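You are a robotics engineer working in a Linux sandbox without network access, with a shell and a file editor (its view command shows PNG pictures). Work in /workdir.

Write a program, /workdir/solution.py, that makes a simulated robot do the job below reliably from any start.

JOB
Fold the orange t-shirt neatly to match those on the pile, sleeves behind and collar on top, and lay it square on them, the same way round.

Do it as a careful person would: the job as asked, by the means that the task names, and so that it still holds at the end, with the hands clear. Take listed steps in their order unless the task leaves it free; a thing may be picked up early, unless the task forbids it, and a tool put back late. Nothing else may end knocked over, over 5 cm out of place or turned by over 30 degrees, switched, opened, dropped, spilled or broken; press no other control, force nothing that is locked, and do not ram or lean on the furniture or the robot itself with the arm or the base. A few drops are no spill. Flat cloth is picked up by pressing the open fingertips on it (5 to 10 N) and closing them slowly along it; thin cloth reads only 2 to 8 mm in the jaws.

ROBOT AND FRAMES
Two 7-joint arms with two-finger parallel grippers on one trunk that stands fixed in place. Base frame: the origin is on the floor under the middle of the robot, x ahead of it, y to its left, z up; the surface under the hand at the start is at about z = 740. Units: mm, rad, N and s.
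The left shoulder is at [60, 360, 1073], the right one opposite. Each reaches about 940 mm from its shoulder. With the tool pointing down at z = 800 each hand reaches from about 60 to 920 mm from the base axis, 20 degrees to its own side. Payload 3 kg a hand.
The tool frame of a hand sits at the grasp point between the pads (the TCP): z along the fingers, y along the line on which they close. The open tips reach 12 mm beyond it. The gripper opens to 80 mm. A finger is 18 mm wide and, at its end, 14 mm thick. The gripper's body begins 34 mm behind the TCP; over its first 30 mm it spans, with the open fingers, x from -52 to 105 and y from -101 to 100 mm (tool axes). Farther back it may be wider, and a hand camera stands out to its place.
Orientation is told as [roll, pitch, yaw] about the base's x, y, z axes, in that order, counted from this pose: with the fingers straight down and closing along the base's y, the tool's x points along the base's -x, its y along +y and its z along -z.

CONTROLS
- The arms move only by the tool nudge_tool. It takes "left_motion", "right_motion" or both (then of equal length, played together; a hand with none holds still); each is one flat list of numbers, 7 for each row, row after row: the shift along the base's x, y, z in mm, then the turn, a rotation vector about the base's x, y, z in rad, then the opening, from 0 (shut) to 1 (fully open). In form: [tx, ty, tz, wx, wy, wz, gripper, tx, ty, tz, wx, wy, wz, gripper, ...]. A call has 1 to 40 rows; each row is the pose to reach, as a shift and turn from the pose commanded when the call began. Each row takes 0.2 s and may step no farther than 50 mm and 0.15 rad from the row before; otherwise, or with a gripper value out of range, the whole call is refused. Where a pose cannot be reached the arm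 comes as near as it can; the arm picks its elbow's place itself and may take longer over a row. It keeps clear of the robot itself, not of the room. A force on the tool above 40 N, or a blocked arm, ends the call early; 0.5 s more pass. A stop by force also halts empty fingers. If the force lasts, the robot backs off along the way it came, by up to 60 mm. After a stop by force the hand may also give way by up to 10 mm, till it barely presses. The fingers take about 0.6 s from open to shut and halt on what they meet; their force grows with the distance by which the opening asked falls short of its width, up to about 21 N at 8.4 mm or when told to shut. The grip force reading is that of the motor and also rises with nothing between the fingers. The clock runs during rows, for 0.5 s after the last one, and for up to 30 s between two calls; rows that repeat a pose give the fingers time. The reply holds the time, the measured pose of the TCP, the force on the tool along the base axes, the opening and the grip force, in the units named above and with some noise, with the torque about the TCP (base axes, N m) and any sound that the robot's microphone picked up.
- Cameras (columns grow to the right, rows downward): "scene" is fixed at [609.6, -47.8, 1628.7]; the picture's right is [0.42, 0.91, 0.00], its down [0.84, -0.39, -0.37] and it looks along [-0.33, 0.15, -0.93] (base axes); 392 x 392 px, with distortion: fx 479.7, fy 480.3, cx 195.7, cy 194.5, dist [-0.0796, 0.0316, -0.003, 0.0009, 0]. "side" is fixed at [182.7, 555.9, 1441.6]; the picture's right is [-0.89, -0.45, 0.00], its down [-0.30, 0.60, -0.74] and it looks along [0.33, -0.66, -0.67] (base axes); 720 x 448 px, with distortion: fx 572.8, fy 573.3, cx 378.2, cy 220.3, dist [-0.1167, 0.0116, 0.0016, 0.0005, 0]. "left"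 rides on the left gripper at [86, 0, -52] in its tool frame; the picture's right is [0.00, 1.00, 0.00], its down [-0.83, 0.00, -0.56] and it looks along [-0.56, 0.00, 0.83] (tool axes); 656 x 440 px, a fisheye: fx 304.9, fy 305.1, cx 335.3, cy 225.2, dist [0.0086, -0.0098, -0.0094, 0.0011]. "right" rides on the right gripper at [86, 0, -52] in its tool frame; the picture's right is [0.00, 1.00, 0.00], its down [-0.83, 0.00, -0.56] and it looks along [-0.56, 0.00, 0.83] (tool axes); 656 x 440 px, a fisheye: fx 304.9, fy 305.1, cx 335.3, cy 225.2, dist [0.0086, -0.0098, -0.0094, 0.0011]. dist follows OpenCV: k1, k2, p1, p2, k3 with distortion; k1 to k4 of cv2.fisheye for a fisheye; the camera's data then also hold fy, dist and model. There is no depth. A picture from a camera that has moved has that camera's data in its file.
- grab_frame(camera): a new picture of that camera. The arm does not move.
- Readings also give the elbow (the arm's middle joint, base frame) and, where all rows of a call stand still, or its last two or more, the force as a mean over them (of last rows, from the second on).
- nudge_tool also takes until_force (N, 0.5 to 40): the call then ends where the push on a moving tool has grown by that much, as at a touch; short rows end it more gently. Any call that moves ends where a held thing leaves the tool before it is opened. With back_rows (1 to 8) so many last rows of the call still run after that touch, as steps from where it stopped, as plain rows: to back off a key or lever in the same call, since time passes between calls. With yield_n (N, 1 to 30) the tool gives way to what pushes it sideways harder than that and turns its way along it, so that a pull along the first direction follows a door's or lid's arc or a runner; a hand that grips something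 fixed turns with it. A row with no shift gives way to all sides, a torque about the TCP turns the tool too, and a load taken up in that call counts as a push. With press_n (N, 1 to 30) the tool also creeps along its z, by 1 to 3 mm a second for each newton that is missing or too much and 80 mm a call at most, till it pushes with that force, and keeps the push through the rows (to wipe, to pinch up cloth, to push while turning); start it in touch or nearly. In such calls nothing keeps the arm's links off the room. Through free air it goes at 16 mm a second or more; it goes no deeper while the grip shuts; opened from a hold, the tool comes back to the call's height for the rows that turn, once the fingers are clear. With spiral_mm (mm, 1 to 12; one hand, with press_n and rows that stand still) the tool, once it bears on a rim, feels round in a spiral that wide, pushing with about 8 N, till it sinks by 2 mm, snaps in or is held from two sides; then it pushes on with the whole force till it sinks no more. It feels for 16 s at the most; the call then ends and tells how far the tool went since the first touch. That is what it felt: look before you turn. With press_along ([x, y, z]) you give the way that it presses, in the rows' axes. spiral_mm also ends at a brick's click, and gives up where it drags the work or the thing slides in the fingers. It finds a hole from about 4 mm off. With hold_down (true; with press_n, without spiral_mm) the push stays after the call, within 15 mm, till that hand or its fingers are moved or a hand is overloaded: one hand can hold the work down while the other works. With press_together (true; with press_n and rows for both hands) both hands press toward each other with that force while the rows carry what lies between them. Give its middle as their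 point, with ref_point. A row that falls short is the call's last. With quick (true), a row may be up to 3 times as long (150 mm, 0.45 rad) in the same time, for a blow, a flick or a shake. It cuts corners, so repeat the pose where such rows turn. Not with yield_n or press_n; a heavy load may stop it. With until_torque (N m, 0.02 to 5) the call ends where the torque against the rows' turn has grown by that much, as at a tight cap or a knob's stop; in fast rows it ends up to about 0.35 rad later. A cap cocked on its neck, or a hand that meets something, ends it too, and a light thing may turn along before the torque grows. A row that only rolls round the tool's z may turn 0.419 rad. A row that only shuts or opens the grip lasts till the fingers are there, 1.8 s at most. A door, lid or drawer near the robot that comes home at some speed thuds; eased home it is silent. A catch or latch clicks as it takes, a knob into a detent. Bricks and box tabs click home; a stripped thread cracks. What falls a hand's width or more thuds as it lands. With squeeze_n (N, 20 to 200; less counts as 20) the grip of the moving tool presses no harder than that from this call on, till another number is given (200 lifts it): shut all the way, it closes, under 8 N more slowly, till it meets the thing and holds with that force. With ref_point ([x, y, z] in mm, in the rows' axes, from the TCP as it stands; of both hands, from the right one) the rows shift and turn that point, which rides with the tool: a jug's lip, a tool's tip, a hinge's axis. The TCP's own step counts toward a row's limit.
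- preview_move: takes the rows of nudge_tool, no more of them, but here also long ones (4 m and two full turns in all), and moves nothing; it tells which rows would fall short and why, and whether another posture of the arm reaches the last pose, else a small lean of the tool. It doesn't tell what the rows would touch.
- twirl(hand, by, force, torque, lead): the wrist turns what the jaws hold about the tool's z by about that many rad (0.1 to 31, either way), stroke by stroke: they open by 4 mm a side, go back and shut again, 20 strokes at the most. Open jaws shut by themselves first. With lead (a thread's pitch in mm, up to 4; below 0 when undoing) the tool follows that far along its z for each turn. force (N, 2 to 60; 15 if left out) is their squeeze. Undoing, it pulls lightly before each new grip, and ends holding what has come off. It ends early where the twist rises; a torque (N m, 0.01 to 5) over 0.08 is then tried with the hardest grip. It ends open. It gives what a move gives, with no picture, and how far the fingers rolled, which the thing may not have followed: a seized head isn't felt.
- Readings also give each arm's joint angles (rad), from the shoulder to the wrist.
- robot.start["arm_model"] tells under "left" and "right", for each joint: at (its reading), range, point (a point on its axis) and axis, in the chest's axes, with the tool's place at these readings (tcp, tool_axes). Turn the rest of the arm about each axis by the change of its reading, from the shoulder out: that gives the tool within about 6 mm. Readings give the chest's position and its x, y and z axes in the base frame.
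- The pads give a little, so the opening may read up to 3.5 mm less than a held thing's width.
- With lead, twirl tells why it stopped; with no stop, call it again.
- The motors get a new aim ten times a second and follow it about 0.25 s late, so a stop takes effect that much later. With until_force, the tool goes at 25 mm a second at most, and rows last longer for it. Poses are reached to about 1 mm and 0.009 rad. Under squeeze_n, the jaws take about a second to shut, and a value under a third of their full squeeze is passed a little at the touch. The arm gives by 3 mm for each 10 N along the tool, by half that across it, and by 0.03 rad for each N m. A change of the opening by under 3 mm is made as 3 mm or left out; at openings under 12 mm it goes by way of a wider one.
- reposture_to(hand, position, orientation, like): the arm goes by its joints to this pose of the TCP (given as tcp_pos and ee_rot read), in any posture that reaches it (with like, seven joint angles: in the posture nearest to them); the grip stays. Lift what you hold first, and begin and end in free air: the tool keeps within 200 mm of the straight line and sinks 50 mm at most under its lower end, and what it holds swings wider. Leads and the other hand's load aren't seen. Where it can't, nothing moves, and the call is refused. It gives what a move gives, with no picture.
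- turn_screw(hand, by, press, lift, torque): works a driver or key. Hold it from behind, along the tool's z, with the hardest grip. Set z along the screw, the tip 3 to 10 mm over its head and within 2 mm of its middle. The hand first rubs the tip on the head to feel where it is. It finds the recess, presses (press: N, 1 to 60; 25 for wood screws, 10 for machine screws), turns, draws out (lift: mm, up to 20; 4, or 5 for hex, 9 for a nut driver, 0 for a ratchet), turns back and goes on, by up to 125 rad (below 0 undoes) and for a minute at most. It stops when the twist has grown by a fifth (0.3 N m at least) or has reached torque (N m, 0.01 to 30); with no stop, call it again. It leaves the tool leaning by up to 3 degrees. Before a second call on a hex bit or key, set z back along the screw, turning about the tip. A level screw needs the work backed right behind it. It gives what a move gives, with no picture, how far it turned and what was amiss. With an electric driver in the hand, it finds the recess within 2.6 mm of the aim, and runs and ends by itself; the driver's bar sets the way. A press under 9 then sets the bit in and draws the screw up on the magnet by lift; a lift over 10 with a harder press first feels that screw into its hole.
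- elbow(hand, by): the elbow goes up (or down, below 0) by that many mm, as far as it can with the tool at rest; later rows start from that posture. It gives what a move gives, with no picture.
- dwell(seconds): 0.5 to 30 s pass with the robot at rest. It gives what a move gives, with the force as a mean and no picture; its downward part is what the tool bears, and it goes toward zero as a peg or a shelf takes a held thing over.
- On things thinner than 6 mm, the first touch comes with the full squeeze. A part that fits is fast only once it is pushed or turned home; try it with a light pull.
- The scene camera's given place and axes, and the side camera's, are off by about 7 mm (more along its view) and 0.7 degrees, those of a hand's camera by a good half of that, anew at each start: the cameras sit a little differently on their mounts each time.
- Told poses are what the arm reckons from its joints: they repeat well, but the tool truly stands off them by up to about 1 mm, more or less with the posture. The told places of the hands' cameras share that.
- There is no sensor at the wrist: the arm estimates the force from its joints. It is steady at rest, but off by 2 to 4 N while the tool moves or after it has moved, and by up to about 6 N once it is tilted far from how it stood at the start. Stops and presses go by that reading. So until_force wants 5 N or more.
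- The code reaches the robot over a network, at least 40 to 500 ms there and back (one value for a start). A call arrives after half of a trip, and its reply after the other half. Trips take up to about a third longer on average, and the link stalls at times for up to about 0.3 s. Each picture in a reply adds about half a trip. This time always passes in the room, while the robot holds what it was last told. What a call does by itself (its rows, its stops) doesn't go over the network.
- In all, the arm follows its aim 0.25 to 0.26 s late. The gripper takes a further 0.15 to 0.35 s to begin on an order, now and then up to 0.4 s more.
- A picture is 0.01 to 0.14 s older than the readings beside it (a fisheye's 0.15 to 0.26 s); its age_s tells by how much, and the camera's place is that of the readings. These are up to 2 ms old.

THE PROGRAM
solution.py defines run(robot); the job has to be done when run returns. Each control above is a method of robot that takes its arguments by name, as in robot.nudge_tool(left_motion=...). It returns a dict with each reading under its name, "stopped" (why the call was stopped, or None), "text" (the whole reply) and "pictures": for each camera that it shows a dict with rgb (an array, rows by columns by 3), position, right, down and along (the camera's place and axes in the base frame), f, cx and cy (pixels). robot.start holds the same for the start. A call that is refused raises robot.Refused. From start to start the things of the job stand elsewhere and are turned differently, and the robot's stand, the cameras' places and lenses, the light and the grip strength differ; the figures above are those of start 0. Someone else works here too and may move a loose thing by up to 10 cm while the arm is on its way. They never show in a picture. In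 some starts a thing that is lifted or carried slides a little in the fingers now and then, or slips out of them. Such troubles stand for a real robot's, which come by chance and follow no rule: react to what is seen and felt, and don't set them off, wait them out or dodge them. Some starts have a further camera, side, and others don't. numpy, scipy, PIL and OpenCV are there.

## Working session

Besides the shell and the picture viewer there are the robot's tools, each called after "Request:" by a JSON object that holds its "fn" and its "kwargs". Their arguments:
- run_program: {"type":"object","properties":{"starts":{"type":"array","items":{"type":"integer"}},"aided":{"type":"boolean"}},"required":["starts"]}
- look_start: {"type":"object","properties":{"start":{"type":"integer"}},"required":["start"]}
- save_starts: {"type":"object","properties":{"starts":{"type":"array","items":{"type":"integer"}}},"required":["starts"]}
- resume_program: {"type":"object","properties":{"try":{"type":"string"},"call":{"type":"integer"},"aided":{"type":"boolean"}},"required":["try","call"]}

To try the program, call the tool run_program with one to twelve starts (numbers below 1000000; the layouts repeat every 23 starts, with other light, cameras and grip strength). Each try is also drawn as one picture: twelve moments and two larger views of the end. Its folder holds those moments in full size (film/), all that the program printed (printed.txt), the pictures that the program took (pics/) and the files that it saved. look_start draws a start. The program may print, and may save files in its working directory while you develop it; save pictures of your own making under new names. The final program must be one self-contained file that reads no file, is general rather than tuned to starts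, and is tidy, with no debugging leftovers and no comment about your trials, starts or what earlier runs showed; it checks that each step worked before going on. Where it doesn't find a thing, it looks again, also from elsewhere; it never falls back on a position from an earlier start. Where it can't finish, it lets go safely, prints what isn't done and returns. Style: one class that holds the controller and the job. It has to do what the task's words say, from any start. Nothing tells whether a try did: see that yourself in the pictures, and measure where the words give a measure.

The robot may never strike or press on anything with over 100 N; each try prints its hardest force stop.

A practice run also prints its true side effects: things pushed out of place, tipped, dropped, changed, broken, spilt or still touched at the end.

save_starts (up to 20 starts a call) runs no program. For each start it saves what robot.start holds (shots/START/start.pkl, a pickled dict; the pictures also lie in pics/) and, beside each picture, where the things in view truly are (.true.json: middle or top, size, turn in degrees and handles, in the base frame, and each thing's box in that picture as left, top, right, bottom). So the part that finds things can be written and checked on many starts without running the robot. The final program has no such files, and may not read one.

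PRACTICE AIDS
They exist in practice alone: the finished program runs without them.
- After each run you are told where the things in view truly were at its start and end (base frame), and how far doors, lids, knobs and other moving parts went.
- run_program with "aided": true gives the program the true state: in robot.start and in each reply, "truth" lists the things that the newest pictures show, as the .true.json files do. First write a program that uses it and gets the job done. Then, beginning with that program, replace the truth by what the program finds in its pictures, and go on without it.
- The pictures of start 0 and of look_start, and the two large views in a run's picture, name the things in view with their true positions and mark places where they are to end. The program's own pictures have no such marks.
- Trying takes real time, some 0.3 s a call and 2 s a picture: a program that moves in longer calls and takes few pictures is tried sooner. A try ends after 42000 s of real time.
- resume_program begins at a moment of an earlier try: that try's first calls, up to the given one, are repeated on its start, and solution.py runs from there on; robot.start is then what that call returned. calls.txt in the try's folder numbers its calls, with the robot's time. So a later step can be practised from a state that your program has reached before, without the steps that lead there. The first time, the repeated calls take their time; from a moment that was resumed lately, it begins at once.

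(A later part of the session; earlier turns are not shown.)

View /tmp/a.png

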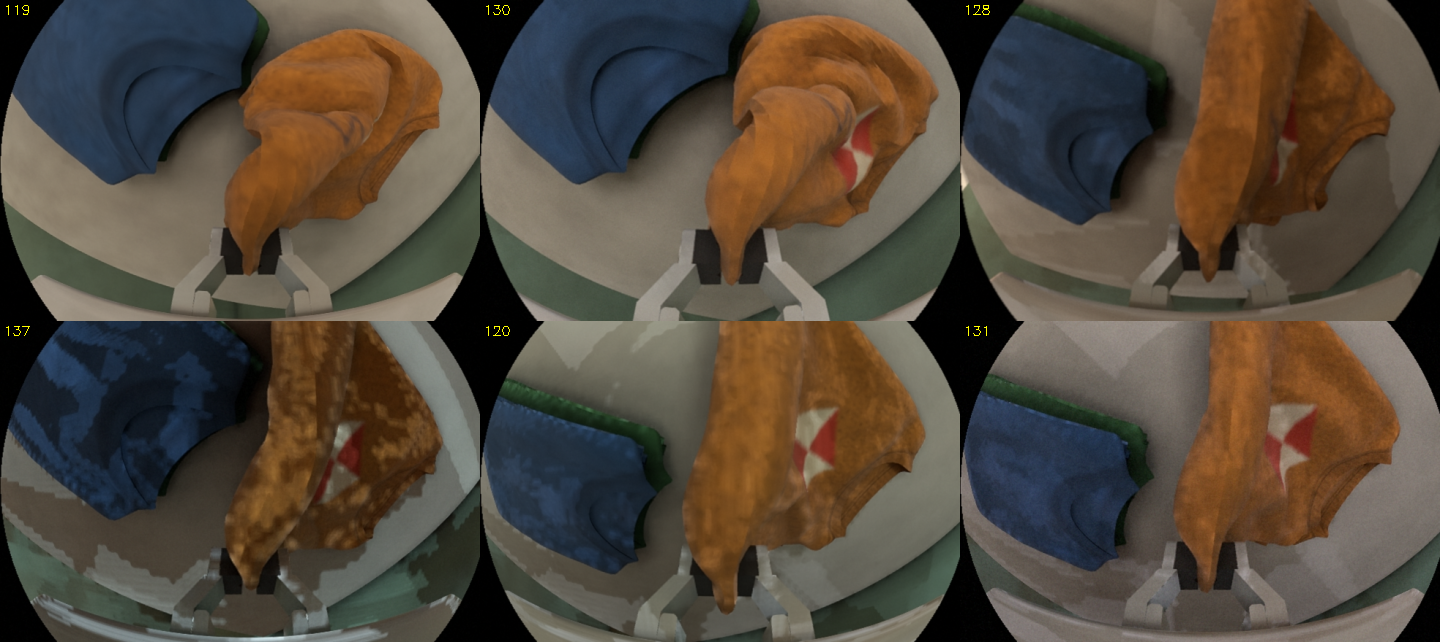

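```bash
cd /workdir; wc -l dev/core.py; sed -n 1,420p dev/core.py
```

```text
877 dev/core.py
"""Fold a t-shirt that lies face down and lay it, face up, on the pile beside it.

Both hands fold the sides onto the back and then the collar end over the hem. The right hand takes the
bundle by a corner of its fold, swings it round on the table and draws it up onto the pile.
Lengths are in mm, angles in rad.
"""
from contextlib import suppress
from types import SimpleNamespace

import cv2
import numpy as np
from scipy.ndimage import gaussian_filter1d
from scipy.optimize import least_squares, linprog
from scipy.spatial.transform import Rotation

HANDS = ("left", "right")
SIDE = {"left": 1, "right": -1}
SHOULDER = {"left": np.array([60.0, 360.0, 1073.0]), "right": np.array([60.0, -360.0, 1073.0])}
WRIST_NEAR, WRIST_FAR = 222.0, 705.0        # comfortable distances of the wrist from its shoulder
UP = np.array([0.0, 0.0, 1.0])
TOOL_DOWN = np.diag([-1.0, 1.0, -1.0])      # tool axes at zero roll, pitch and yaw
CAMERA = np.array([86.3, 0.0, -52.0])       # hand camera, tool frame
CAMERA_TILT = np.radians(34.2)
PADS = np.array([[-4.5, -46.5, 6.6], [-4.5, 46.5, 6.6]])  # middles of the open pads, tool frame
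OPEN = 80.0
TIP = 12.0                                  # the fingertips reach this far beyond the TCP
TABLE = 740.0
PILE_TOP = TABLE + 42
TRAIL = 165.0                               # a towed bundle swivels about a point this far behind the hand
SLANT = 0.61                                # towed by a corner, it travels at this angle to its length

# Half a t-shirt, from the corner of the hem round to the neck: (along, across).
PATTERN = np.array([[0, 166.5], [267, 165], [251, 204], [343, 260], [399, 164],
                    [440, 63], [449, 53.5], [437.5, 28.5], [434.5, 0]])
FLAT, ONE_SIDE, STRIP, BUNDLE = range(4)


def heading(angle):
    return np.array([np.cos(angle), np.sin(angle)])


def yaw(angle):
    return Rotation.from_rotvec(angle * UP)


def at(xy, z):
    return np.array([xy[0], xy[1], z], float)


def wrapped(angle, lowest, period=2 * np.pi):
    return (angle - lowest) % period + lowest


def ease(t):
    t = np.clip(t, 0, 1)
    return t * t * (3 - 2 * t)


def lengths(points):
    """The distance along a line of points at each of them."""
    return np.append(0, np.cumsum(np.linalg.norm(np.diff(points, axis=0), axis=1) + 1e-6))


def wrist_distance(hand, place, turn):
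    fingers = turn.apply(-UP)
    flange = place - SHOULDER[hand] - 207 * fingers
    across = flange - (flange @ fingers) * fingers
    return np.linalg.norm(flange - 88 * across / np.linalg.norm(across))


def in_reach(hand, place, turn, nearest=WRIST_NEAR):
    """The turn, leant as little as it takes for the wrist to be within the arm's reach."""
    out = place - SHOULDER[hand]
    axis = np.cross(UP, out) / np.linalg.norm(out[:2])
    lean = 0.0
    while wrist_distance(hand, place, Rotation.from_rotvec(lean * axis) * turn) < nearest and lean < 0.7:
        lean += 0.004
    while wrist_distance(hand, place, Rotation.from_rotvec(lean * axis) * turn) > WRIST_FAR and lean > -0.7:
        lean -= 0.004
    return Rotation.from_rotvec(lean * axis) * turn


def splayed(hand, place, turn):
    """The turn, leant about the fingers' closing line where that reaches a far place with both tips level."""
    axis, back = turn.apply([0, 1, 0]), at(SHOULDER[hand] - place, 0)
    gain = np.cross(axis, UP) @ back / np.linalg.norm(back)
    lean = Rotation.identity()
    while abs(gain) > 0.4 and wrist_distance(hand, place, lean * turn) > WRIST_FAR and lean.magnitude() < 0.4:
        lean = Rotation.from_rotvec(0.01 * np.sign(gain) * axis) * lean
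    return lean * turn


def frame(origin, angle, **more):
    """A frame on the table: u runs toward the collar, v to its left."""
    axes = np.array([heading(angle), heading(angle + np.pi / 2)])
    origin = np.array(origin, float)
    return SimpleNamespace(origin=origin, angle=angle, u=axes[0], v=axes[1],
                           world=lambda p: origin + np.asarray(p) @ axes,
                           local=lambda p: (np.asarray(p) - origin) @ axes.T, **more)


def polygon_distance(points, polygon):
    """Signed distance from a clockwise or anticlockwise polygon, positive outside."""
    a, b = polygon, np.roll(polygon, -1, axis=0)
    edge, rel = b - a, points[:, None] - a
    t = np.clip((rel * edge).sum(2) / ((edge ** 2).sum(1) + 1e-9), 0, 1)
    gap = np.linalg.norm(rel - t[..., None] * edge, axis=2).min(1)
    spans = (a[:, 1] > points[:, 1:]) != (b[:, 1] > points[:, 1:])
    crossing = a[:, 0] + rel[..., 1] * edge[:, 0] / np.where(edge[:, 1] == 0, 1e-9, edge[:, 1])
    inside = (spans & (points[:, :1] < crossing)).sum(1) % 2 == 1
    return np.where(inside, -gap, gap)


def balanced(rgb):
    """The picture's colour shares, with the table top made grey."""
    image = cv2.GaussianBlur(rgb.astype(np.float32), (0, 0), 0.8)
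    sample = image[20:290:4, 60:600:4].reshape(-1, 3)
    high, low = sample.max(1), sample.min(1)
    grey = sample[(high > 60) & (high - low < 0.33 * high)]
    if len(grey) > 200:
        image /= np.median(grey / grey[:, 1:2], axis=0)
    return (image / (image.sum(2, keepdims=True) + 12)).transpose(2, 0, 1)


def orange(rgb):
    r, g, b = balanced(rgb)
    return (r - b > 0.17) & (g - b > 0.085) & (r - g > 0.06)


def blue(rgb):
    r, g, b = balanced(rgb)
    return (b - r > 0.11) & (b - g > 0.06)


def rays(picture, pixels):
    matrix = np.array([[picture["f"], 0, picture["cx"]], [0, picture["fy"], picture["cy"]], [0, 0, 1]])
    flat = cv2.fisheye.undistortPoints(np.ascontiguousarray(pixels, float).reshape(-1, 1, 2), matrix,
                                       np.asarray(picture["dist"], float))[:, 0]
    way = flat[:, :1] * picture["right"] + flat[:, 1:] * picture["down"] + picture["along"]
    return way / np.linalg.norm(way, axis=1, keepdims=True)


def pad_pixels(rgb):
    """Middles of the two dark pads of the open gripper, or None where they don't stand out."""
    image = cv2.GaussianBlur(rgb.astype(np.float32), (0, 0), 1.2)
    found, areas, colour = [], [], None
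    for left in (160, 412):
        patch = image[290:400, left:left + 100]
        shade = cv2.blur(patch.max(2), (25, 35))[25:70, 25:75]
        row, col = np.array(np.unravel_index(shade.argmin(), shade.shape)) + 25
        if colour is None:
            colour = np.median(patch[row - 12:row + 12, col - 12:col + 12].reshape(-1, 3), axis=0)
        dark = ((patch - colour).max(2) < 10 + 0.3 * colour.max()).astype(np.uint8)
        dark = cv2.morphologyEx(dark, cv2.MORPH_OPEN, np.ones((7, 7), np.uint8))
        _, labels, stats, middles = cv2.connectedComponentsWithStats(dark)
        found.append(middles[labels[row, col]] + [left, 290])
        areas.append(stats[labels[row, col], cv2.CC_STAT_AREA])
    if min(areas) > 1700 and max(areas) < 2700 and max(areas) < 1.08 * min(areas):
        return np.array(found)
    return None


def fit_box(points, angle):
    """Measure a folded garment from its outline; the origin is the middle of the edge opposite the collar."""
    origin = points.mean(0)
    for _ in range(5):
        box = frame(origin, angle)
        u, v = box.local(points).T
        (u0, u1), (v0, v1) = np.percentile(u, [1, 99.5]), np.percentile(v, [2, 98])
        middle = (v0 + v1) / 2
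        flank = (u > u0 + 25) & (u < u1 - 45)
        foot = (np.abs(v - middle) < (v1 - v0) / 2 - 22) & (u < (u0 + u1) / 2)
        picks = (flank & (v > middle), flank & (v < middle))
        if min(picks[0].sum(), picks[1].sum(), foot.sum()) < 8:
            return None
        left, right = (np.polyfit(u[pick] - u0, v[pick], 1) for pick in picks)
        near = np.polyfit(v[foot] - middle, u[foot], 1)
        origin = box.world([near[1], (left[1] + right[1]) / 2])
        angle += np.arctan((left[0] + right[0]) / 2)
    u, v = frame(origin, angle).local(points).T
    length = np.sort(u)[-3]
    widths = np.polyval(left - right, [0, length])
    tips = [v[np.argmax(np.where(side * v > 15, u, -np.inf))] for side in (1, -1)]
    beyond = np.maximum(np.abs(v) - np.interp(u, [0, length], widths) / 2, -u)
    return frame(origin, angle, length=length, width=widths.mean(), taper=widths[1] - widths[0],
                 ragged=u[foot].std(), collar=np.mean(tips), jut=np.sort(beyond)[-3], outline=points,
                 middle=origin + heading(angle) * length / 2)


def find_box(points, expected=None):
    """Measure a folded garment that lies at about the angle expected, or else with its collar at its ragged end."""
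    angle = np.radians(cv2.minAreaRect(points.astype(np.float32))[2])
    boxes = [fit_box(points, wrapped(angle + k * np.pi / 2, -np.pi)) for k in range(4)]
    return min((box for box in boxes if box and box.length > 0.95 * box.width), default=None,
               key=lambda box: box.ragged if expected is None else -np.cos(box.angle - expected))


def new_grip(edge, outward, angle, span, **more):
    """How to pinch an edge that faces outward: the hand's yaw, its opening, and how far in the inner finger stands."""
    return SimpleNamespace(**{"edge": edge, "outward": heading(outward), "yaw": angle, "span": span, "bite": span - 8,
                              "drift": np.zeros(2), "splay": yaw(0), "level": False, **more})


def tow_track(start, end, angles, farthest):
    """The hand's way, rows of (x, y, heading), that takes a trailing bundle through these headings, or None.

    The bundle swivels about a point that trails the hand and can only advance toward it. The advance at
    each heading is chosen for a long straight finish within the right arm's reach.
    """
    ways, count = heading(angles), len(angles)
    pivot = start - TRAIL * ways[:, 0]
    limits, bounds = [], []
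    for k in range(count):
        travel = ways * (np.arange(count) <= k)
        place = pivot + TRAIL * ways[:, k]
        for bearing in heading(np.radians(np.arange(-20, 51, 10))).T:
            limits.append(np.append(bearing @ travel, -1))
            bounds.append(bearing @ (SHOULDER["right"][:2] - place))
        limits += [np.append(travel[0], 0), np.append(-travel[1], 0)]
        bounds += [farthest - place[0], 640 + place[1]]
    cost = np.concatenate([np.full(count - 1, 0.1), [-1, 0.4]])
    plan = linprog(cost, limits, bounds, np.column_stack([ways, [0, 0]]), end - TRAIL * ways[:, -1] - pivot,
                   [(4, None)] * (count - 1) + [(0, 290), (760, 870)])
    if not plan.success:
        return None
    pivots = np.repeat(pivot + np.cumsum(np.vstack([[0, 0], (ways * plan.x[:-1]).T]), axis=0), 2, axis=0)[1:-1]
    knots = np.column_stack([pivots + TRAIL * np.repeat(ways.T, 2, axis=0), np.repeat(angles, 2)])
    run = lengths(knots[:, :2])
    steps = np.arange(-40, run[-1] + 45, 5)
    return np.column_stack([gaussian_filter1d(np.interp(steps, run, column), 3, mode="nearest") for column in knots.T])


class ShirtFolder:
    def __init__(self, robot):
        self.robot = robot
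        self.reading = robot.start
        self.aim = {hand: (*self.measured(hand), self.reading[hand + "_grip_width"]) for hand in HANDS}
        self.mount_errors = {hand: [] for hand in HANDS}
        self.scale = None       # the shirt's size against the pattern
        self.shirt = None       # where the shirt was last seen, and how far it is folded
        self.pile = None
        self.first_seen = {}
        self.troubles = (RuntimeError, robot.Refused)

    # ---------------------------------------------------------------- motion

    def measured(self, hand):
        return (np.array(self.reading[hand + "_tcp_pos"], float),
                Rotation.from_euler("xyz", self.reading[hand + "_ee_rot"]))

    def rows(self, paths):
        motions = {}
        for hand, path in paths.items():
            place, turn, _ = self.aim[hand]
            motions[hand + "_motion"] = [
                float(x) for p, r, opening in path
                for x in (*(p - place), *(r * turn.inv()).as_rotvec(), np.clip(opening / OPEN, 0, 1))]
        return motions

    def reachable(self, paths):
        count = len(next(iter(paths.values())))
        picks = np.linspace(0, count - 1, min(count, 40)).round().astype(int)
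        reply = self.robot.preview_move(**self.rows({hand: [path[k] for k in picks] for hand, path in paths.items()}))
        return "short" not in reply["text"]

    def play(self, paths, **options):
        """Run rows of (place, turn, opening) for one hand or both; return the rest if cloth slipped in a hand."""
        count = len(next(iter(paths.values())))
        for first in range(0, count, 40):
            part = {hand: path[first:first + 40] for hand, path in paths.items()}
            self.reading = self.robot.nudge_tool(**self.rows(part), **options)
            stopped, missed = self.reading["stopped"], 0.0
            for hand, path in part.items():
                now = self.measured(hand)
                gap = np.linalg.norm(now[0] - path[-1][0])
                self.aim[hand] = path[-1] if gap < 5 and not options and not stopped else (*now, path[-1][2])
                missed = max(missed, gap)
            if stopped and "left the tool" in stopped:
                gaps = sum(np.linalg.norm([row[0] - self.aim[hand][0] for row in part[hand]], axis=1) for hand in part)
                return {hand: path[min(first + gaps.argmin() + 1, count - 1):] for hand, path in paths.items()}
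            if stopped:
                raise RuntimeError(stopped)
            if missed > 25 and not options:
                raise RuntimeError("a hand fell short of its place")
        return None

    def sample(self, curves, step, nearest=WRIST_NEAR):
        """Rows no longer than the step along curves, t in 0..1 -> (place, turn, opening)."""
        count = 2
        while count < 200:
            paths, longest = {}, 0.0
            for hand, curve in curves.items():
                lean = (self.aim[hand][1] * curve(0.0)[1].inv()).as_rotvec()
                paths[hand], near = [], wrist_distance(hand, *self.aim[hand][:2])
                for t in np.linspace(0, 1, count + 1)[1:]:
                    place, turn, opening = curve(t)
                    turn = Rotation.from_rotvec(lean * max(0, 1 - 2 * t)) * turn
                    paths[hand].append((place, in_reach(hand, place, turn, min(nearest, near + 150 * t)), opening))
                for (p0, r0, _), (p1, r1, _) in zip([self.aim[hand]] + paths[hand], paths[hand]):
                    longest = max(longest, np.linalg.norm(p1 - p0) / step, (r1 * r0.inv()).magnitude() / 0.14)
            if longest <= 1:
                return paths
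            count = max(count + 1, int(count * min(longest, 3)))
        raise RuntimeError("no smooth path")

    def follow(self, curves, step=45.0, nearest=WRIST_NEAR):
        self.play(self.sample(curves, step, nearest))

    def go(self, step=48.0, hop=0.0, **goals):
        """Move hands to (place, turn[, opening]); two hands take turns where they would pass closely."""
        def share(t, window):
            s = np.clip((t - window[0]) / (window[1] - window[0]), 0, 1)
            return s + 0.48 * s * s * (1 - s)

        def place(hand, t, window, low=False):
            start, s = self.aim[hand][0], share(t, window)
            way = goals[hand][0] - start
            if not low:
                return start + s * way + hop * np.sin(np.pi * s) * UP
            level, climb = ((0.2, 1), (0, 0.5)) if way[2] < 0 else ((0, 0.8), (0.5, 1))
            return start + way * [share(s, level), share(s, level), share(s, climb)] + hop * np.sin(np.pi * s) * UP

        def gaps(windows):
            return [np.linalg.norm((place("left", t, windows["left"]) - place("right", t, windows["right"]))[:2])
                    for t in np.linspace(0, 1, 15)]

        def curve(hand, window, low):
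            first, last = self.aim[hand][1].as_euler("xyz"), goals[hand][1].as_euler("xyz")
            opening = goals[hand][2] if len(goals[hand]) > 2 else self.aim[hand][2]
            return lambda t: (place(hand, t, window, low),
                              Rotation.from_euler("xyz", first + share(t, turning) * (last - first)), opening)

        orders, turning = [dict.fromkeys(HANDS, (0, 1))], (0, 1)
        if len(goals) == 1:
            return self.follow({hand: curve(hand, (0, 1), False) for hand in goals}, step)
        apart = gaps(orders[0])
        orders += [{"left": (0, 0.6), "right": (0.35, 1)}, {"left": (0.35, 1), "right": (0, 0.6)}]
        if min(apart) < min(270, apart[0] - 10, apart[-1] - 10):
            orders.sort(key=lambda windows: -min(gaps(windows)))
        if min(apart[0], apart[-1]) < 230 < max(apart[0], apart[-1]):
            turning = (0, 0.75) if apart[-1] < apart[0] else (0.25, 1)
        plans = [(windows, low) for windows in orders for low in (False, True)]
        for windows, low in plans + plans[:1]:
            paths = self.sample({hand: curve(hand, windows[hand], low) for hand in goals}, step)
            if self.reachable(paths):
                break
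        self.play(paths)

    def untwist(self, hand):
        """Bring the raised arm's elbow back over its shoulder, where the two upper joints have wound apart."""
        turn, tilt, twist, bend, _, wrist, _ = self.reading[hand + "_joint angles"]
        if abs(twist) > 0.8:
            place, orientation, _ = self.aim[hand]
            like = [turn + twist, tilt * np.cos(twist), 0.0, bend, 0.0, wrist, turn + twist]
            with suppress(self.robot.Refused):
                self.reading = self.robot.reposture_to(hand=hand, position=place.tolist(), like=np.array(like).tolist(),
                                                       orientation=orientation.as_euler("xyz").tolist())

    # ---------------------------------------------------------------- seeing

    def picture(self, hand, reading=None):
        """A picture of the hand's camera, its place corrected by where the pads show in it."""
        picture = dict((reading or self.robot.grab_frame(camera=hand))["pictures"][hand])
        picture["opening"] = self.reading[hand + "_grip_width"]
        axes = self.measured(hand)[1].as_matrix() @ TOOL_DOWN
        pixels = pad_pixels(picture["rgb"]) if picture["opening"] > OPEN - 1 else None
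        if pixels is not None:
            across = [np.eye(3) - np.outer(way, way) for way in rays(picture, pixels) @ axes]
            error = np.linalg.solve(sum(across), sum(a @ pad for a, pad in zip(across, PADS))) - CAMERA
            if np.linalg.norm(error) < 15:
                self.mount_errors[hand].append(error)
        if self.mount_errors[hand]:
            picture["position"] = picture["position"] + axes @ np.median(self.mount_errors[hand], axis=0)
        return picture

    def outline(self, picture, colour, z):
        """The free outline of the largest patch of a colour on the table, as points at height z."""
        mask = cv2.morphologyEx(colour(picture["rgb"]).astype(np.uint8), cv2.MORPH_OPEN, np.ones((3, 3), np.uint8))
        mask = cv2.resize(mask, None, fx=2, fy=2, interpolation=cv2.INTER_NEAREST)
        contours = cv2.findContours(mask, cv2.RETR_EXTERNAL, cv2.CHAIN_APPROX_NONE)[0]
        for contour in sorted(contours, key=cv2.contourArea, reverse=True):
            if cv2.contourArea(contour) < 3000:
                break
            pixels = contour[::3, 0] / 2 - 0.25
            col, row = (pixels - [picture["cx"], picture["cy"]]).T
            pad = 1.45 * picture["opening"]
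            clear = (row < 68) | ((np.abs(col) < pad - 36) & (row < 170)) | ((np.abs(col) > pad + 110) & (row < 130))
            free = clear & (pixels[:, 1] > 2) & (pixels[:, 0] < mask.shape[1] / 2 - 4) & (np.hypot(col, row) < 318)
            if free.sum() < 20:
                continue
            way = rays(picture, pixels[free])
            way = way[way[:, 2] < -0.25]
            points = (picture["position"] + way * (z - picture["position"][2]) / way[:, 2:])[:, :2]
            if len(points) >= 20 and (np.abs(points.mean(0) - [575, 0]) < [375, 680]).all():
                return points
        return None

    def viewpoint(self, target, height, back, beside=0.0):
        """The hand's pose for its camera to look down on a point of the table from behind."""
        turn = Rotation.from_euler("y", CAMERA_TILT - np.arctan2(back, height) - 0.13)
        eye = at(target + [-back, beside], TABLE + height)
        return eye - turn.apply(TOOL_DOWN @ CAMERA), turn, OPEN

    def fit_shirt(self, points, guess, folded=()):
        """Fit the pattern, less the sides that are folded in, to an outline."""
        points = points[::max(1, len(points) // 250)]

        def build(x):
            scale = x[3] if self.scale is None else self.scale
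            half = PATTERN * scale
            shirt = frame(x[:2], x[2], half=half, scale=scale,
                          creases={side: x[4 + 2 * k:6 + 2 * k] for k, side in enumerate(folded)})
            local = shirt.local(points)
            gap = polygon_distance(local, np.vstack([half, half[-2::-1] * [1, -1]]))
            for side, (low, high) in shirt.creases.items():
                gap = np.maximum(gap, side * local[:, 1] - low - (high - low) * local[:, 0] / half[-1, 0])
            return shirt, gap

        middle = guess.local(points).mean(0)
        start = [*guess.origin, guess.angle, 1.0] + [95.0, 95.0] * len(folded)
```

```bash
cd /workdir; sed -n 420,1100p dev/core.py
```

```text
        start = [*guess.origin, guess.angle, 1.0] + [95.0, 95.0] * len(folded)
        best = None
        for shift in ([0, 0], middle - [255, -40 * sum(folded)]):
            start[:2] = guess.world(shift)
            fit = least_squares(lambda x: np.append(build(x)[1], 20 * (x[3] - 1)), start, loss="soft_l1", f_scale=2,
                                x_scale=[1, 1, 0.005, 0.005] + [1, 1] * len(folded), max_nfev=40)
            if best is None or fit.cost < best.cost:
                best = fit
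            if np.percentile(np.abs(best.fun), 90) < 4:
                break
        shirt, gap = build(best.x)
        shirt.misfit, shirt.jut = np.percentile(np.abs(gap), 90), np.sort(gap)[-3]
        return shirt

    def find(self, colour, hand):
        """Roughly where the cloth of a colour lies, from the first pictures or else by searching the table."""
        seen = [points for points in self.first_seen[colour] if points is not None]
        self.first_seen[colour] = []
        for target in ([520, 20], [520, 240], [700, 100]) if hand == "left" else ([480, -400], [680, -400], [520, -180]):
            if not seen:
                self.go(hop=20, **{hand: self.viewpoint(np.array(target, float), 450, 90)})
                seen = [points for points in [self.outline(self.picture(hand), colour, TABLE + 3)] if points is not None]
        if not seen:
            raise RuntimeError(f"the {colour.__name__} shirt is not to be seen")
        return np.vstack(seen)

    def measure(self, colour, middle, angle=None):
        """Look down on a folded shirt with the right hand, again if it is not in the middle of the view."""
        for height in (380, 380, 440, 440):
            view = self.viewpoint(middle, height, 50)
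            if np.linalg.norm(self.aim["right"][0] - view[0]) > 5:
                self.go(hop=30, right=view)
            z = PILE_TOP - 8
            if colour is orange:
                z = np.interp(np.linalg.norm(middle - self.pile.middle), [70, 220], [PILE_TOP + 12, TABLE + 16])
            points = self.outline(self.picture("right"), colour, z)
            if points is None:
                middle = self.find(colour, "right").mean(0)
                continue
            box = find_box(points, angle)
            found = box.middle if box else points.mean(0)
            if box and np.linalg.norm(found - middle) < 60 and box.jut < (30 if colour is orange else 12):
                return box
            middle = found
        raise RuntimeError(f"the folded {colour.__name__} shirt could not be measured")

    def recognise(self, outline, guess):
        """The shirt's pose and how far it is folded, or None if the outline fits no stage of the folding."""
        box = fit_box(outline, guess.angle)
        if box and self.pile and box.width < 1.27 * self.pile.width and box.jut < 30:
            if box.length > 1.8 * self.pile.length:
                box.stage = STRIP
                return box
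            box = fit_box(outline, guess.angle + np.pi)
            if box and 0.8 < box.length / self.pile.length < 1.3:
                box.stage = BUNDLE
                return box
            return None
        shirt = self.fit_shirt(outline, guess)
        if shirt.misfit > 8 and self.scale:
            half = self.fit_shirt(outline, guess, (1,))
            shirt = half if half.misfit < shirt.misfit else shirt
        shirt.stage, shirt.outline = ONE_SIDE if shirt.creases else FLAT, outline
        return shirt if shirt.misfit < 15 else None

    def survey(self, guess, stage, pile_middle=None):
        """Look down on the shirt with the left hand, from further places until it is recognised."""
        size, z = (260, TABLE + 16) if stage == BUNDLE else (470, TABLE + 2 + 2 * stage)
        middle = guess.world([105 if stage == BUNDLE else 228, -30 if stage == ONE_SIDE else 0])
        for beside in (40, 40, 110, -30):
            aside = (at([590, middle[1] - 290], TABLE + 240), yaw(0), OPEN)
            self.go(hop=20, left=self.viewpoint(middle, 230 + 0.5 * size, 0.3 * size, beside),
                    right=aside if pile_middle is None else self.viewpoint(pile_middle, 380, 50))
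            for hand in HANDS:
                self.untwist(hand)
            outline = self.outline(self.picture("left"), orange, z)
            if outline is None:
                outline = self.find(orange, "left")
            seen = (outline.min(0) + outline.max(0)) / 2
            shirt = self.recognise(outline, guess)
            if shirt and np.linalg.norm(seen - middle) < 70 and (shirt.stage == BUNDLE or size > 400):
                self.shirt = shirt
                return
            middle, size = seen, 500
        raise RuntimeError("the shirt lies in no shape that can be folded further")

    def drift(self, hand, outline, z, colour=orange, keep=None, within=150):
        """How far the cloth below the hand lies from where the outline has it; None if it doesn't match."""
        seen = self.outline(self.picture(hand), colour, z)
        if seen is None:
            return None
        known = outline[::3]
        seen = seen[np.linalg.norm(seen - self.aim[hand][0][:2], axis=1) < within][::2]
        if keep:
            seen = seen[keep(seen)]
        if colour is orange:
            seen = seen[polygon_distance(seen, known) > -25]    # deeper in lies the print
        if len(seen) < 10:
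            return None
        fit = least_squares(lambda x: np.append(polygon_distance(seen - x, known), 0.15 * x), [0.5, 0.5],
                            loss="soft_l1", f_scale=2, max_nfev=30)
        return fit.x if np.percentile(np.abs(fit.fun[:-2]), 70) < 9 else None

    # ---------------------------------------------------------------- handling cloth

    def holds(self, hand):
        return self.reading[hand + "_grip_width"] > 0.9

    def close_on(self, grips):
        """Press the fingertips down and close them slowly, the inner one keeping its place."""
        paths = {}
        for hand, grip in grips.items():
            place, turn, _ = self.aim[hand]
            inward = np.sin(grip.roll) * UP - np.cos(grip.roll) * at(grip.outward, 0)
            openings = np.concatenate([[grip.span] * 5, np.repeat(np.linspace(grip.span, 0, 10)[1:], 2), [0] * 3])
            shifts = np.concatenate([[0] * 5, np.linspace(0, grip.span / 2 - 2, 19), [grip.span / 2 - 2] * 2])
            paths[hand] = [(place + inward * shift, turn, opening) for shift, opening in zip(shifts, openings)]
        for _ in range(4):
            if not self.play(paths, press_n=8.0):
                break
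            paths = {hand: [(*self.aim[hand][:2], max(0, self.reading[hand + "_grip_width"] - 4 * k))
                            for k in (1, 2, 3, 4, 20)] for hand in grips}
        self.play({hand: [(self.aim[hand][0] + rise * UP, self.aim[hand][1], 0.0) for rise in (0, 0, 4, 8, 8)]
                   for hand in grips})
        for _ in range(2):
            if any(self.holds(hand) and self.reading[hand + "_grip_width"] < 5
                   and self.reading[hand + "_grip_force"] < 12 for hand in grips):
                self.reading = self.robot.dwell(seconds=0.8)

    def pinch(self, grips, outline, thickness, floor=TABLE):
        """Pinch up the cloth's edge: one finger stays on the cloth, the other comes in from outside."""
        def over(hand, grip, height):
            turn = Rotation.from_rotvec(grip.roll * np.cross(UP, at(grip.outward, 0))) * grip.splay * yaw(grip.yaw)
            tips = at(grip.edge + grip.drift + grip.outward * (grip.span / 2 - grip.bite), floor + height)
            if grip.level:
                turn = splayed(hand, at(tips, floor + TIP), turn)
            return tips + TIP * turn.apply(UP), turn, grip.span

        for attempt in range(3):
            self.go(hop=0 if attempt else 20, **{hand: over(hand, grip, 55) for hand, grip in grips.items()})
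            for hand, grip in grips.items():
                if abs(self.reading[hand + "_joint angles"][0]) > 2.2:
                    raise RuntimeError("an arm is wound up")
                drift = self.drift(hand, outline, floor + grip.rim)
                if drift is not None and np.linalg.norm(drift) < 30:
                    grip.drift = drift
                elif not attempt:
                    raise RuntimeError("the shirt has moved")
            self.go(step=25, **{hand: over(hand, grip, thickness + 3) for hand, grip in grips.items()})
            self.close_on(grips)
            grips = {hand: grip for hand, grip in grips.items() if not self.holds(hand)}
            if not grips:
                return
            self.go(**{hand: (self.aim[hand][0] + 25 * UP, self.aim[hand][1], 0) for hand in grips})
            for grip in grips.values():
                if attempt:
                    grip.span, grip.bite, grip.roll = 36, 48, 0
                else:
                    grip.span, grip.bite = grip.span + 8, grip.bite + 8
        raise RuntimeError("the fingers closed on nothing")

    def carry(self, curves, step, nearest=WRIST_NEAR):
        """Follow curves with cloth in the hands; tell whether all of them still hold it."""
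        paths = self.sample(curves, step, nearest)
        for _ in range(5):
            paths = self.play(paths)
            if paths:
                self.reading = self.robot.dwell(seconds=0.8)
            if not paths or not all(map(self.holds, curves)):
                break
        return not paths and all(map(self.holds, curves))

    def arc(self, hand, grip, goal, angle, rise):
        """The curve on which a pinched edge goes over to a place on the table."""
        start = self.aim[hand][0]
        end = at(goal, TABLE + TIP + grip.landing)
        first = grip.yaw + (self.aim[hand][1] * yaw(-grip.yaw)).as_rotvec()[2]
        axis = np.cross(UP, end - start) / (np.linalg.norm((end - start)[:2]) + 1e-6)

        def curve(t):
            s = (1 - np.cos(np.pi * t)) / 2
            lean = Rotation.from_rotvec(axis * grip.lean * ease(2 * s - 1))
            height = rise * np.linalg.norm(end - start) * abs(np.sin(np.pi * t)) ** 1.3
            return start + s * (end - start) + height * UP, lean * grip.splay * yaw(first + s * (angle - first)), 0.0
        return curve

    def fold_over(self, grips, rise, aim_again=None):
        """Carry the pinched edges over the crease and lay them down; lay them back if one gets away."""
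        starts = {hand: self.aim[hand][0][:2] for hand in grips}
        arcs = {hand: self.arc(hand, grip, grip.goal, grip.end_yaw, rise) for hand, grip in grips.items()}

        def part(curve, first, last, shift):
            return lambda t: (curve(first + t * (last - first))[0] + at(shift * ease(t), 0),
                              *curve(first + t * (last - first))[1:])

        pause = 0.68 if aim_again else 1
        held = all(map(self.holds, grips)) and self.carry(
            {hand: part(arc, 0, pause, np.zeros(2)) for hand, arc in arcs.items()}, 30)
        if held and aim_again:
            shift = aim_again()
            held = self.carry({hand: part(arc, pause, 1, shift) for hand, arc in arcs.items()}, 24)
        if not held:
            self.follow({hand: self.arc(hand, grip, starts[hand], grip.yaw, 0.1) for hand, grip in grips.items()}, 30)
            self.let_go({hand: grip.outward for hand, grip in grips.items()}, 25)
            raise RuntimeError("the cloth slipped out of the fingers")
        self.let_go({hand: grip.onward for hand, grip in grips.items()}, 45)

    def let_go(self, onward, distance):
        """Open the fingers and stroke down the edge that stood between them."""
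        self.play({hand: [(*self.aim[hand][:2], 26.0)] for hand in onward})

        def stroke(hand):
            start, turn, _ = self.aim[hand]
            return lambda t: (start + at(onward[hand] * distance * min(1, 1.5 * t), 55 * max(0, 2 * t - 1) ** 2),
                              turn, 26.0)

        self.follow({hand: stroke(hand) for hand in onward}, 30)

    def release(self, onward, opening):
        """Open the right hand so that only its outer finger moves, and lift it clear."""
        start, turn, _ = self.aim["right"]
        places = [start + at(onward * (opening / 2 - 3) * share, 0) for share in (0, 0.25, 0.75, 1)]
        self.play({"right": [(place, in_reach("right", place, turn, 182), opening) for place in places]})
        start, turn, _ = self.aim["right"]
        self.follow({"right": lambda t: (start + at(onward * 10 * t, 70 * t), turn, opening)}, 30, 182)

    def clear_hands(self):
        """Set down whatever is held, open the hands and raise them off the table."""
        for hand in HANDS:
            self.aim[hand] = (*self.measured(hand), self.aim[hand][2])
            place, turn, opening = self.aim[hand]
            if opening < 1 and self.holds(hand):
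                over_pile = self.pile and np.linalg.norm(place[:2] - self.pile.middle) < 260
                low = min(place[2], (PILE_TOP if over_pile else TABLE) + TIP + 20)
                self.go(step=25, **{hand: (at(place, low), turn, 0.0)})
        for hand in HANDS:
            place, turn, opening = self.aim[hand]
            if place[2] < TABLE + 130:
                self.play({hand: [(place, turn, max(opening, 40.0))]})
                self.go(step=30, **{hand: (at(place, TABLE + 140), turn)})

    # ---------------------------------------------------------------- the job

    def fold_side(self, side):
        """Fold one side and its sleeve onto the back, so that the strip gets the pile's width."""
        shirt, width = self.shirt, self.pile.width + 6
        crease = (1.5 * width - shirt.creases[-side]) / 2 if shirt.creases else [width / 2] * 2
        hem_corner, _, cuff_low, cuff_tip = shirt.half[:4]
        cuff = (cuff_tip - cuff_low) / np.linalg.norm(cuff_tip - cuff_low)
        spots = {"right" if side > 0 else "left": (hem_corner + [22, 0], 0.0, 14),
                 "left" if side > 0 else "right": (cuff_tip - 28 * cuff, np.arctan2(cuff[1], cuff[0]),
                                                   20 if shirt.creases else 14)}
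        grips, seen = {}, shirt.local(shirt.outline) * [1, side]
        for hand, (edge, slant, landing) in spots.items():
            if np.linalg.norm(seen - edge, axis=1).min() > 14:      # turned in: take the edge that is there
                level = seen[np.abs(seen[:, 0] - edge[0]) < 12]
                edge, slant = max(level, key=lambda point: point[1], default=edge), 0.0
            grips[hand] = new_grip(
                shirt.world(edge * [1, side]), shirt.angle + side * (slant + np.pi / 2), shirt.angle + side * slant,
                span=34, roll=0.07, rim=2.5, landing=landing, lean=0.1, end_yaw=shirt.angle - side * slant,
                onward=heading(shirt.angle - side * (slant + np.pi / 2)))
        self.pinch(grips, shirt.outline, 3)
        for grip in grips.values():
            along, across = shirt.local(grip.edge - grip.bite * grip.outward)
            line = np.interp(along, [0, shirt.half[-1, 0]], crease)
            grip.goal = shirt.world([along, side * (2 * line + 12) - across]) + grip.drift
        self.fold_over(grips, 0.36)
        return shirt

    def fold_collar(self):
        """Take the strip by its shoulders, draw it clear of the robot and roll its upper half over the hem."""
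        strip = self.shirt
        u, v = strip.local(strip.outline).T
        grips = {}
        for hand, side in SIDE.items():
            across = side * max((strip.width + 0.8 * strip.taper) / 2 - 13, 68)
            shoulder = np.median(u[(np.abs(v - across) < 5) & (u > strip.length / 2)])
            angle = strip.angle - side * np.pi / 2
            splay = Rotation.from_rotvec(-side * at(strip.u, 0) * np.clip((82 - abs(across)) / 150, 0, 0.12))
            grips[hand] = new_grip(strip.world([shoulder, across]), strip.angle, angle, span=45, roll=0.14, rim=4,
                                   level=True, splay=splay, landing=18, lean=0.2, end_yaw=angle, onward=-strip.u,
                                   across=across)
        self.pinch(grips, strip.outline, 8)
        push = strip.u * np.clip(385 - strip.origin[0], 5, max(5, 822 - strip.world([strip.length, 0])[0]))
        goals = {hand: self.aim[hand][0] + at(push, 0) for hand in grips}
        self.go(step=18, **{hand: (goals[hand], splayed(hand, goals[hand], grip.splay * yaw(grip.yaw)))
                            for hand, grip in grips.items()})
        moved = frame(strip.origin + push, strip.angle)
        for grip in grips.values():
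            grip.goal = moved.world([-30, grip.across - 6])     # hides the hem; the tow shifts this half leftward

        def aim_again():
            """Where the hem really lies, as each hand sees its own corner of it."""
            drifts = [self.drift(hand, strip.outline + push, TABLE + 8, within=170,
                                 keep=lambda p: (side * moved.local(p)[:, 1] > 15) & (moved.local(p)[:, 0] < 90))
                      for hand, side in SIDE.items()]
            drifts = [drift for drift in drifts if drift is not None and np.linalg.norm(drift) < 35]
            return np.mean(drifts, axis=0) if drifts else np.zeros(2)

        self.fold_over(grips, 0.21, aim_again)
        return frame(moved.world([-42, 0]), strip.angle)

    def fold(self):
        """Fold step by step, going on from whatever stage the shirt is seen in after each."""
        self.first_seen = {colour: [self.outline(self.picture(hand, self.robot.start), colour, TABLE + 3)
                                    for hand in HANDS] for colour in (orange, blue)}
        points, pile_middle = self.find(orange, "left"), self.find(blue, "right").mean(0)
        guess = self.fit_shirt(points, frame([points[:, 0].max() - 450, points[:, 1].mean()], 0.0))
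        self.survey(guess, FLAT, pile_middle)
        self.pile, self.scale = self.measure(blue, pile_middle), self.shirt.scale
        steps = {FLAT: lambda: self.fold_side(1), ONE_SIDE: lambda: self.fold_side(-1), STRIP: self.fold_collar}
        for _ in range(7):
            guess, stage = self.shirt, self.shirt.stage
            try:
                guess, stage = steps[stage](), stage + 1
            except self.troubles:
                self.clear_hands()
            self.survey(guess, stage, self.pile.middle if stage == BUNDLE else None)
            if self.shirt.stage == BUNDLE:
                return
        raise RuntimeError("the folds did not hold")

    def target(self):
        """Where the bundle is to lie."""
        return frame(self.pile.world([(self.pile.length - self.shirt.length) / 2 + 3, 0]), self.pile.angle)

    def offset(self):
        """How far the bundle's corners lie from their places, along or across the pile."""
        corners = np.array([[0, -0.5], [0, 0.5], [1, -0.5], [1, 0.5]]) * [self.shirt.length, self.shirt.width]
        return np.abs(self.target().local(self.shirt.world(corners)) - corners).max()

    def off_pile(self, points):
        half = np.array([self.pile.length, self.pile.width]) / 2
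        return np.linalg.norm(np.maximum(np.abs(self.pile.local(points) - half * [1, 0]) - half, 0), axis=-1)

    def leading_edge(self):
        """The place on the bundle's edge to draw it by, the edge's outward angle, and the fingers' slant to it."""
        bundle, target = self.shirt, self.target()
        corner, side = bundle.width / 2 - bundle.taper / 4 - 4, bundle.width / 2
        spots = [([0, -corner], np.pi, 0.38), ([0, corner], np.pi, -0.38), ([0, 0], np.pi, 0.0)]
        spots += [([share * bundle.length, sign * side], sign * np.pi / 2, 0.0)
                  for share in (0.35, 0.6) for sign in (1, -1)]
        gains = [(target.world(spot) - bundle.world(spot)) @ heading(bundle.angle + facing + 2 * slant)
                 for spot, facing, slant in spots]
        if max(gains) < 8 and self.offset() < 120:
            raise RuntimeError("no edge of the shirt leads toward its place")
        spot, facing, slant = spots[np.argmax(gains) if self.offset() < 120 else 0]
        nearest = np.linalg.norm(bundle.outline - bundle.world(spot), axis=1).argmin()
        return bundle.outline[nearest], bundle.angle + facing, slant

    def way_to_pile(self, start, end, turn):
        """The hand's way as rows of (x, y, turn so far): a swing from afar, else a straight line."""
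        first, share = self.shirt.angle + np.pi + SLANT, np.linspace(0, 1, 25)
        farthest = max(820, self.pile.world([self.pile.length, 0])[0] + 210)
        for swerve in (0, 0.3, -0.3, 0.6, -0.6) if self.offset() >= 120 else ():
            track = tow_track(start, end, first + turn * share + swerve * np.sin(np.pi * share), farthest)
            if track is not None:
                return track - [0, 0, first]
        return np.linspace([*start, 0], [*end, turn], 60)

    def draw(self, poses):
        """Draw the held bundle along rows of (x, y, z, yaw)."""
        run = lengths(poses * [1, 1, 1, 100])

        def curve(t):
            *place, angle = (np.interp(t * run[-1], run, column) for column in poses.T)
            return np.array(place), yaw(angle), 0.0

        def hand():
            return frame(self.aim["right"][0][:2], self.aim["right"][1].as_euler("xyz")[2])

        before = hand()
        held = self.carry({"right": curve}, 26, 190)
        self.shirt = fit_box(hand().world(before.local(self.shirt.outline)), self.shirt.angle + hand().angle - before.angle)
        if not held:
            raise RuntimeError("the folded shirt slipped out of the fingers")

    def tow(self):
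        """Pinch the bundle's leading edge and draw it to its place: low over the table, high over the pile."""
        bundle, target = self.shirt, self.target()
        turn = wrapped(target.angle - bundle.angle, -1.5 * np.pi)
        edge, facing, slant = self.leading_edge()
        last_yaw = wrapped(facing + slant + turn + np.pi / 2, target.angle - 1.75, np.pi)
        grip = new_grip(edge, facing + slant, last_yaw - turn, span=50, roll=0.14, rim=20, level=True)
        floor = PILE_TOP if self.off_pile(edge - grip.bite * grip.outward) < 15 else TABLE
        self.pinch({"right": grip}, bundle.outline, 16, floor)

        # The fingers hold the middle of what they gathered, which lay nearer the edge than they stand now.
        held = self.aim["right"][0][:2]
        end = target.world(bundle.local(held - grip.drift + 16 * heading(facing)))
        lift = min(14 + 0.25 * np.linalg.norm(end - held), 58)
        track = self.way_to_pile(held - 0.24 * lift * heading(facing + 2 * slant), end, turn)
        away, run = np.minimum.accumulate(self.off_pile(track[:, :2])), lengths(track[:, :2])
        heights = np.minimum(np.interp(ease((200 - away) / 140), [0, 1], [TABLE + 50, PILE_TOP + lift]),
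                             PILE_TOP + 14 + np.sqrt(90 * (run[-1] - run)))
        poses = np.column_stack([track[:, :2], heights + TIP, grip.yaw + track[:, 2]])
        self.go(step=22, right=(poses[0, :3], yaw(grip.yaw)))
        before_pile = np.argmax(away < 50)
        if before_pile:
            self.draw(poses[:before_pile + 1])
            drift = self.drift("right", self.pile.outline, PILE_TOP - 12, blue, within=260)
            if drift is None or np.linalg.norm(drift) > 20:
                raise RuntimeError("the pile has moved")
        self.draw(poses[before_pile:])
        self.release(heading(facing + slant + turn), 44)

    def check_pile(self):
        """Measure the pile afresh, by the edges that show where the bundle lies on it."""
        if self.off_pile(self.shirt.outline).min() > 30:
            with suppress(RuntimeError):
                self.pile = self.measure(blue, self.pile.middle)
                return
        drift = self.drift("right", self.pile.outline, PILE_TOP - 8, blue, within=500,
                           keep=lambda points: polygon_distance(points, self.shirt.outline[::3]) > 14)
        if drift is not None and np.linalg.norm(drift) > 8:
            self.pile = fit_box(self.pile.outline + drift, self.pile.angle)

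    def stack(self):
        """Bring the bundle onto the pile, and draw it on until it is seen to lie square."""
        self.go(left=(at([480, self.shirt.origin[1] + 420], 1000), yaw(0)))
        self.check_pile()
        for _ in range(6):
            self.untwist("right")
            try:
                self.tow()
            except self.troubles:
                self.clear_hands()
            self.shirt = self.measure(orange, self.shirt.middle, self.shirt.angle)
            self.check_pile()
            if self.offset() < 20:
                return
        if self.offset() > 25:
            raise RuntimeError(f"it lies {self.offset():.0f} mm off its place on the pile")

    def check_fold(self):
        shirt, pile = self.shirt, self.pile
        if max(abs(shirt.length - pile.length), abs(shirt.width - pile.width)) > 25:
            raise RuntimeError(f"it measures {shirt.length:.0f} by {shirt.width:.0f} mm, "
                               f"those on the pile {pile.length:.0f} by {pile.width:.0f} mm")
        if shirt.jut > 15 or abs(shirt.collar) > 20:
            raise RuntimeError("its halves lie askew")

    def work(self):
        steps = (("folded, nor laid on the pile", self.fold), ("laid square on the pile", self.stack),
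                 ("folded neatly", self.check_fold))
        for outcome, step in steps:
            try:
                step()
            except self.troubles as trouble:
                print(f"Not done: the shirt is not {outcome}: {trouble}.")
                with suppress(*self.troubles):
                    self.clear_hands()
                return
        print("The shirt lies folded on the pile.")


def run(robot):
    ShirtFolder(robot).work()
```

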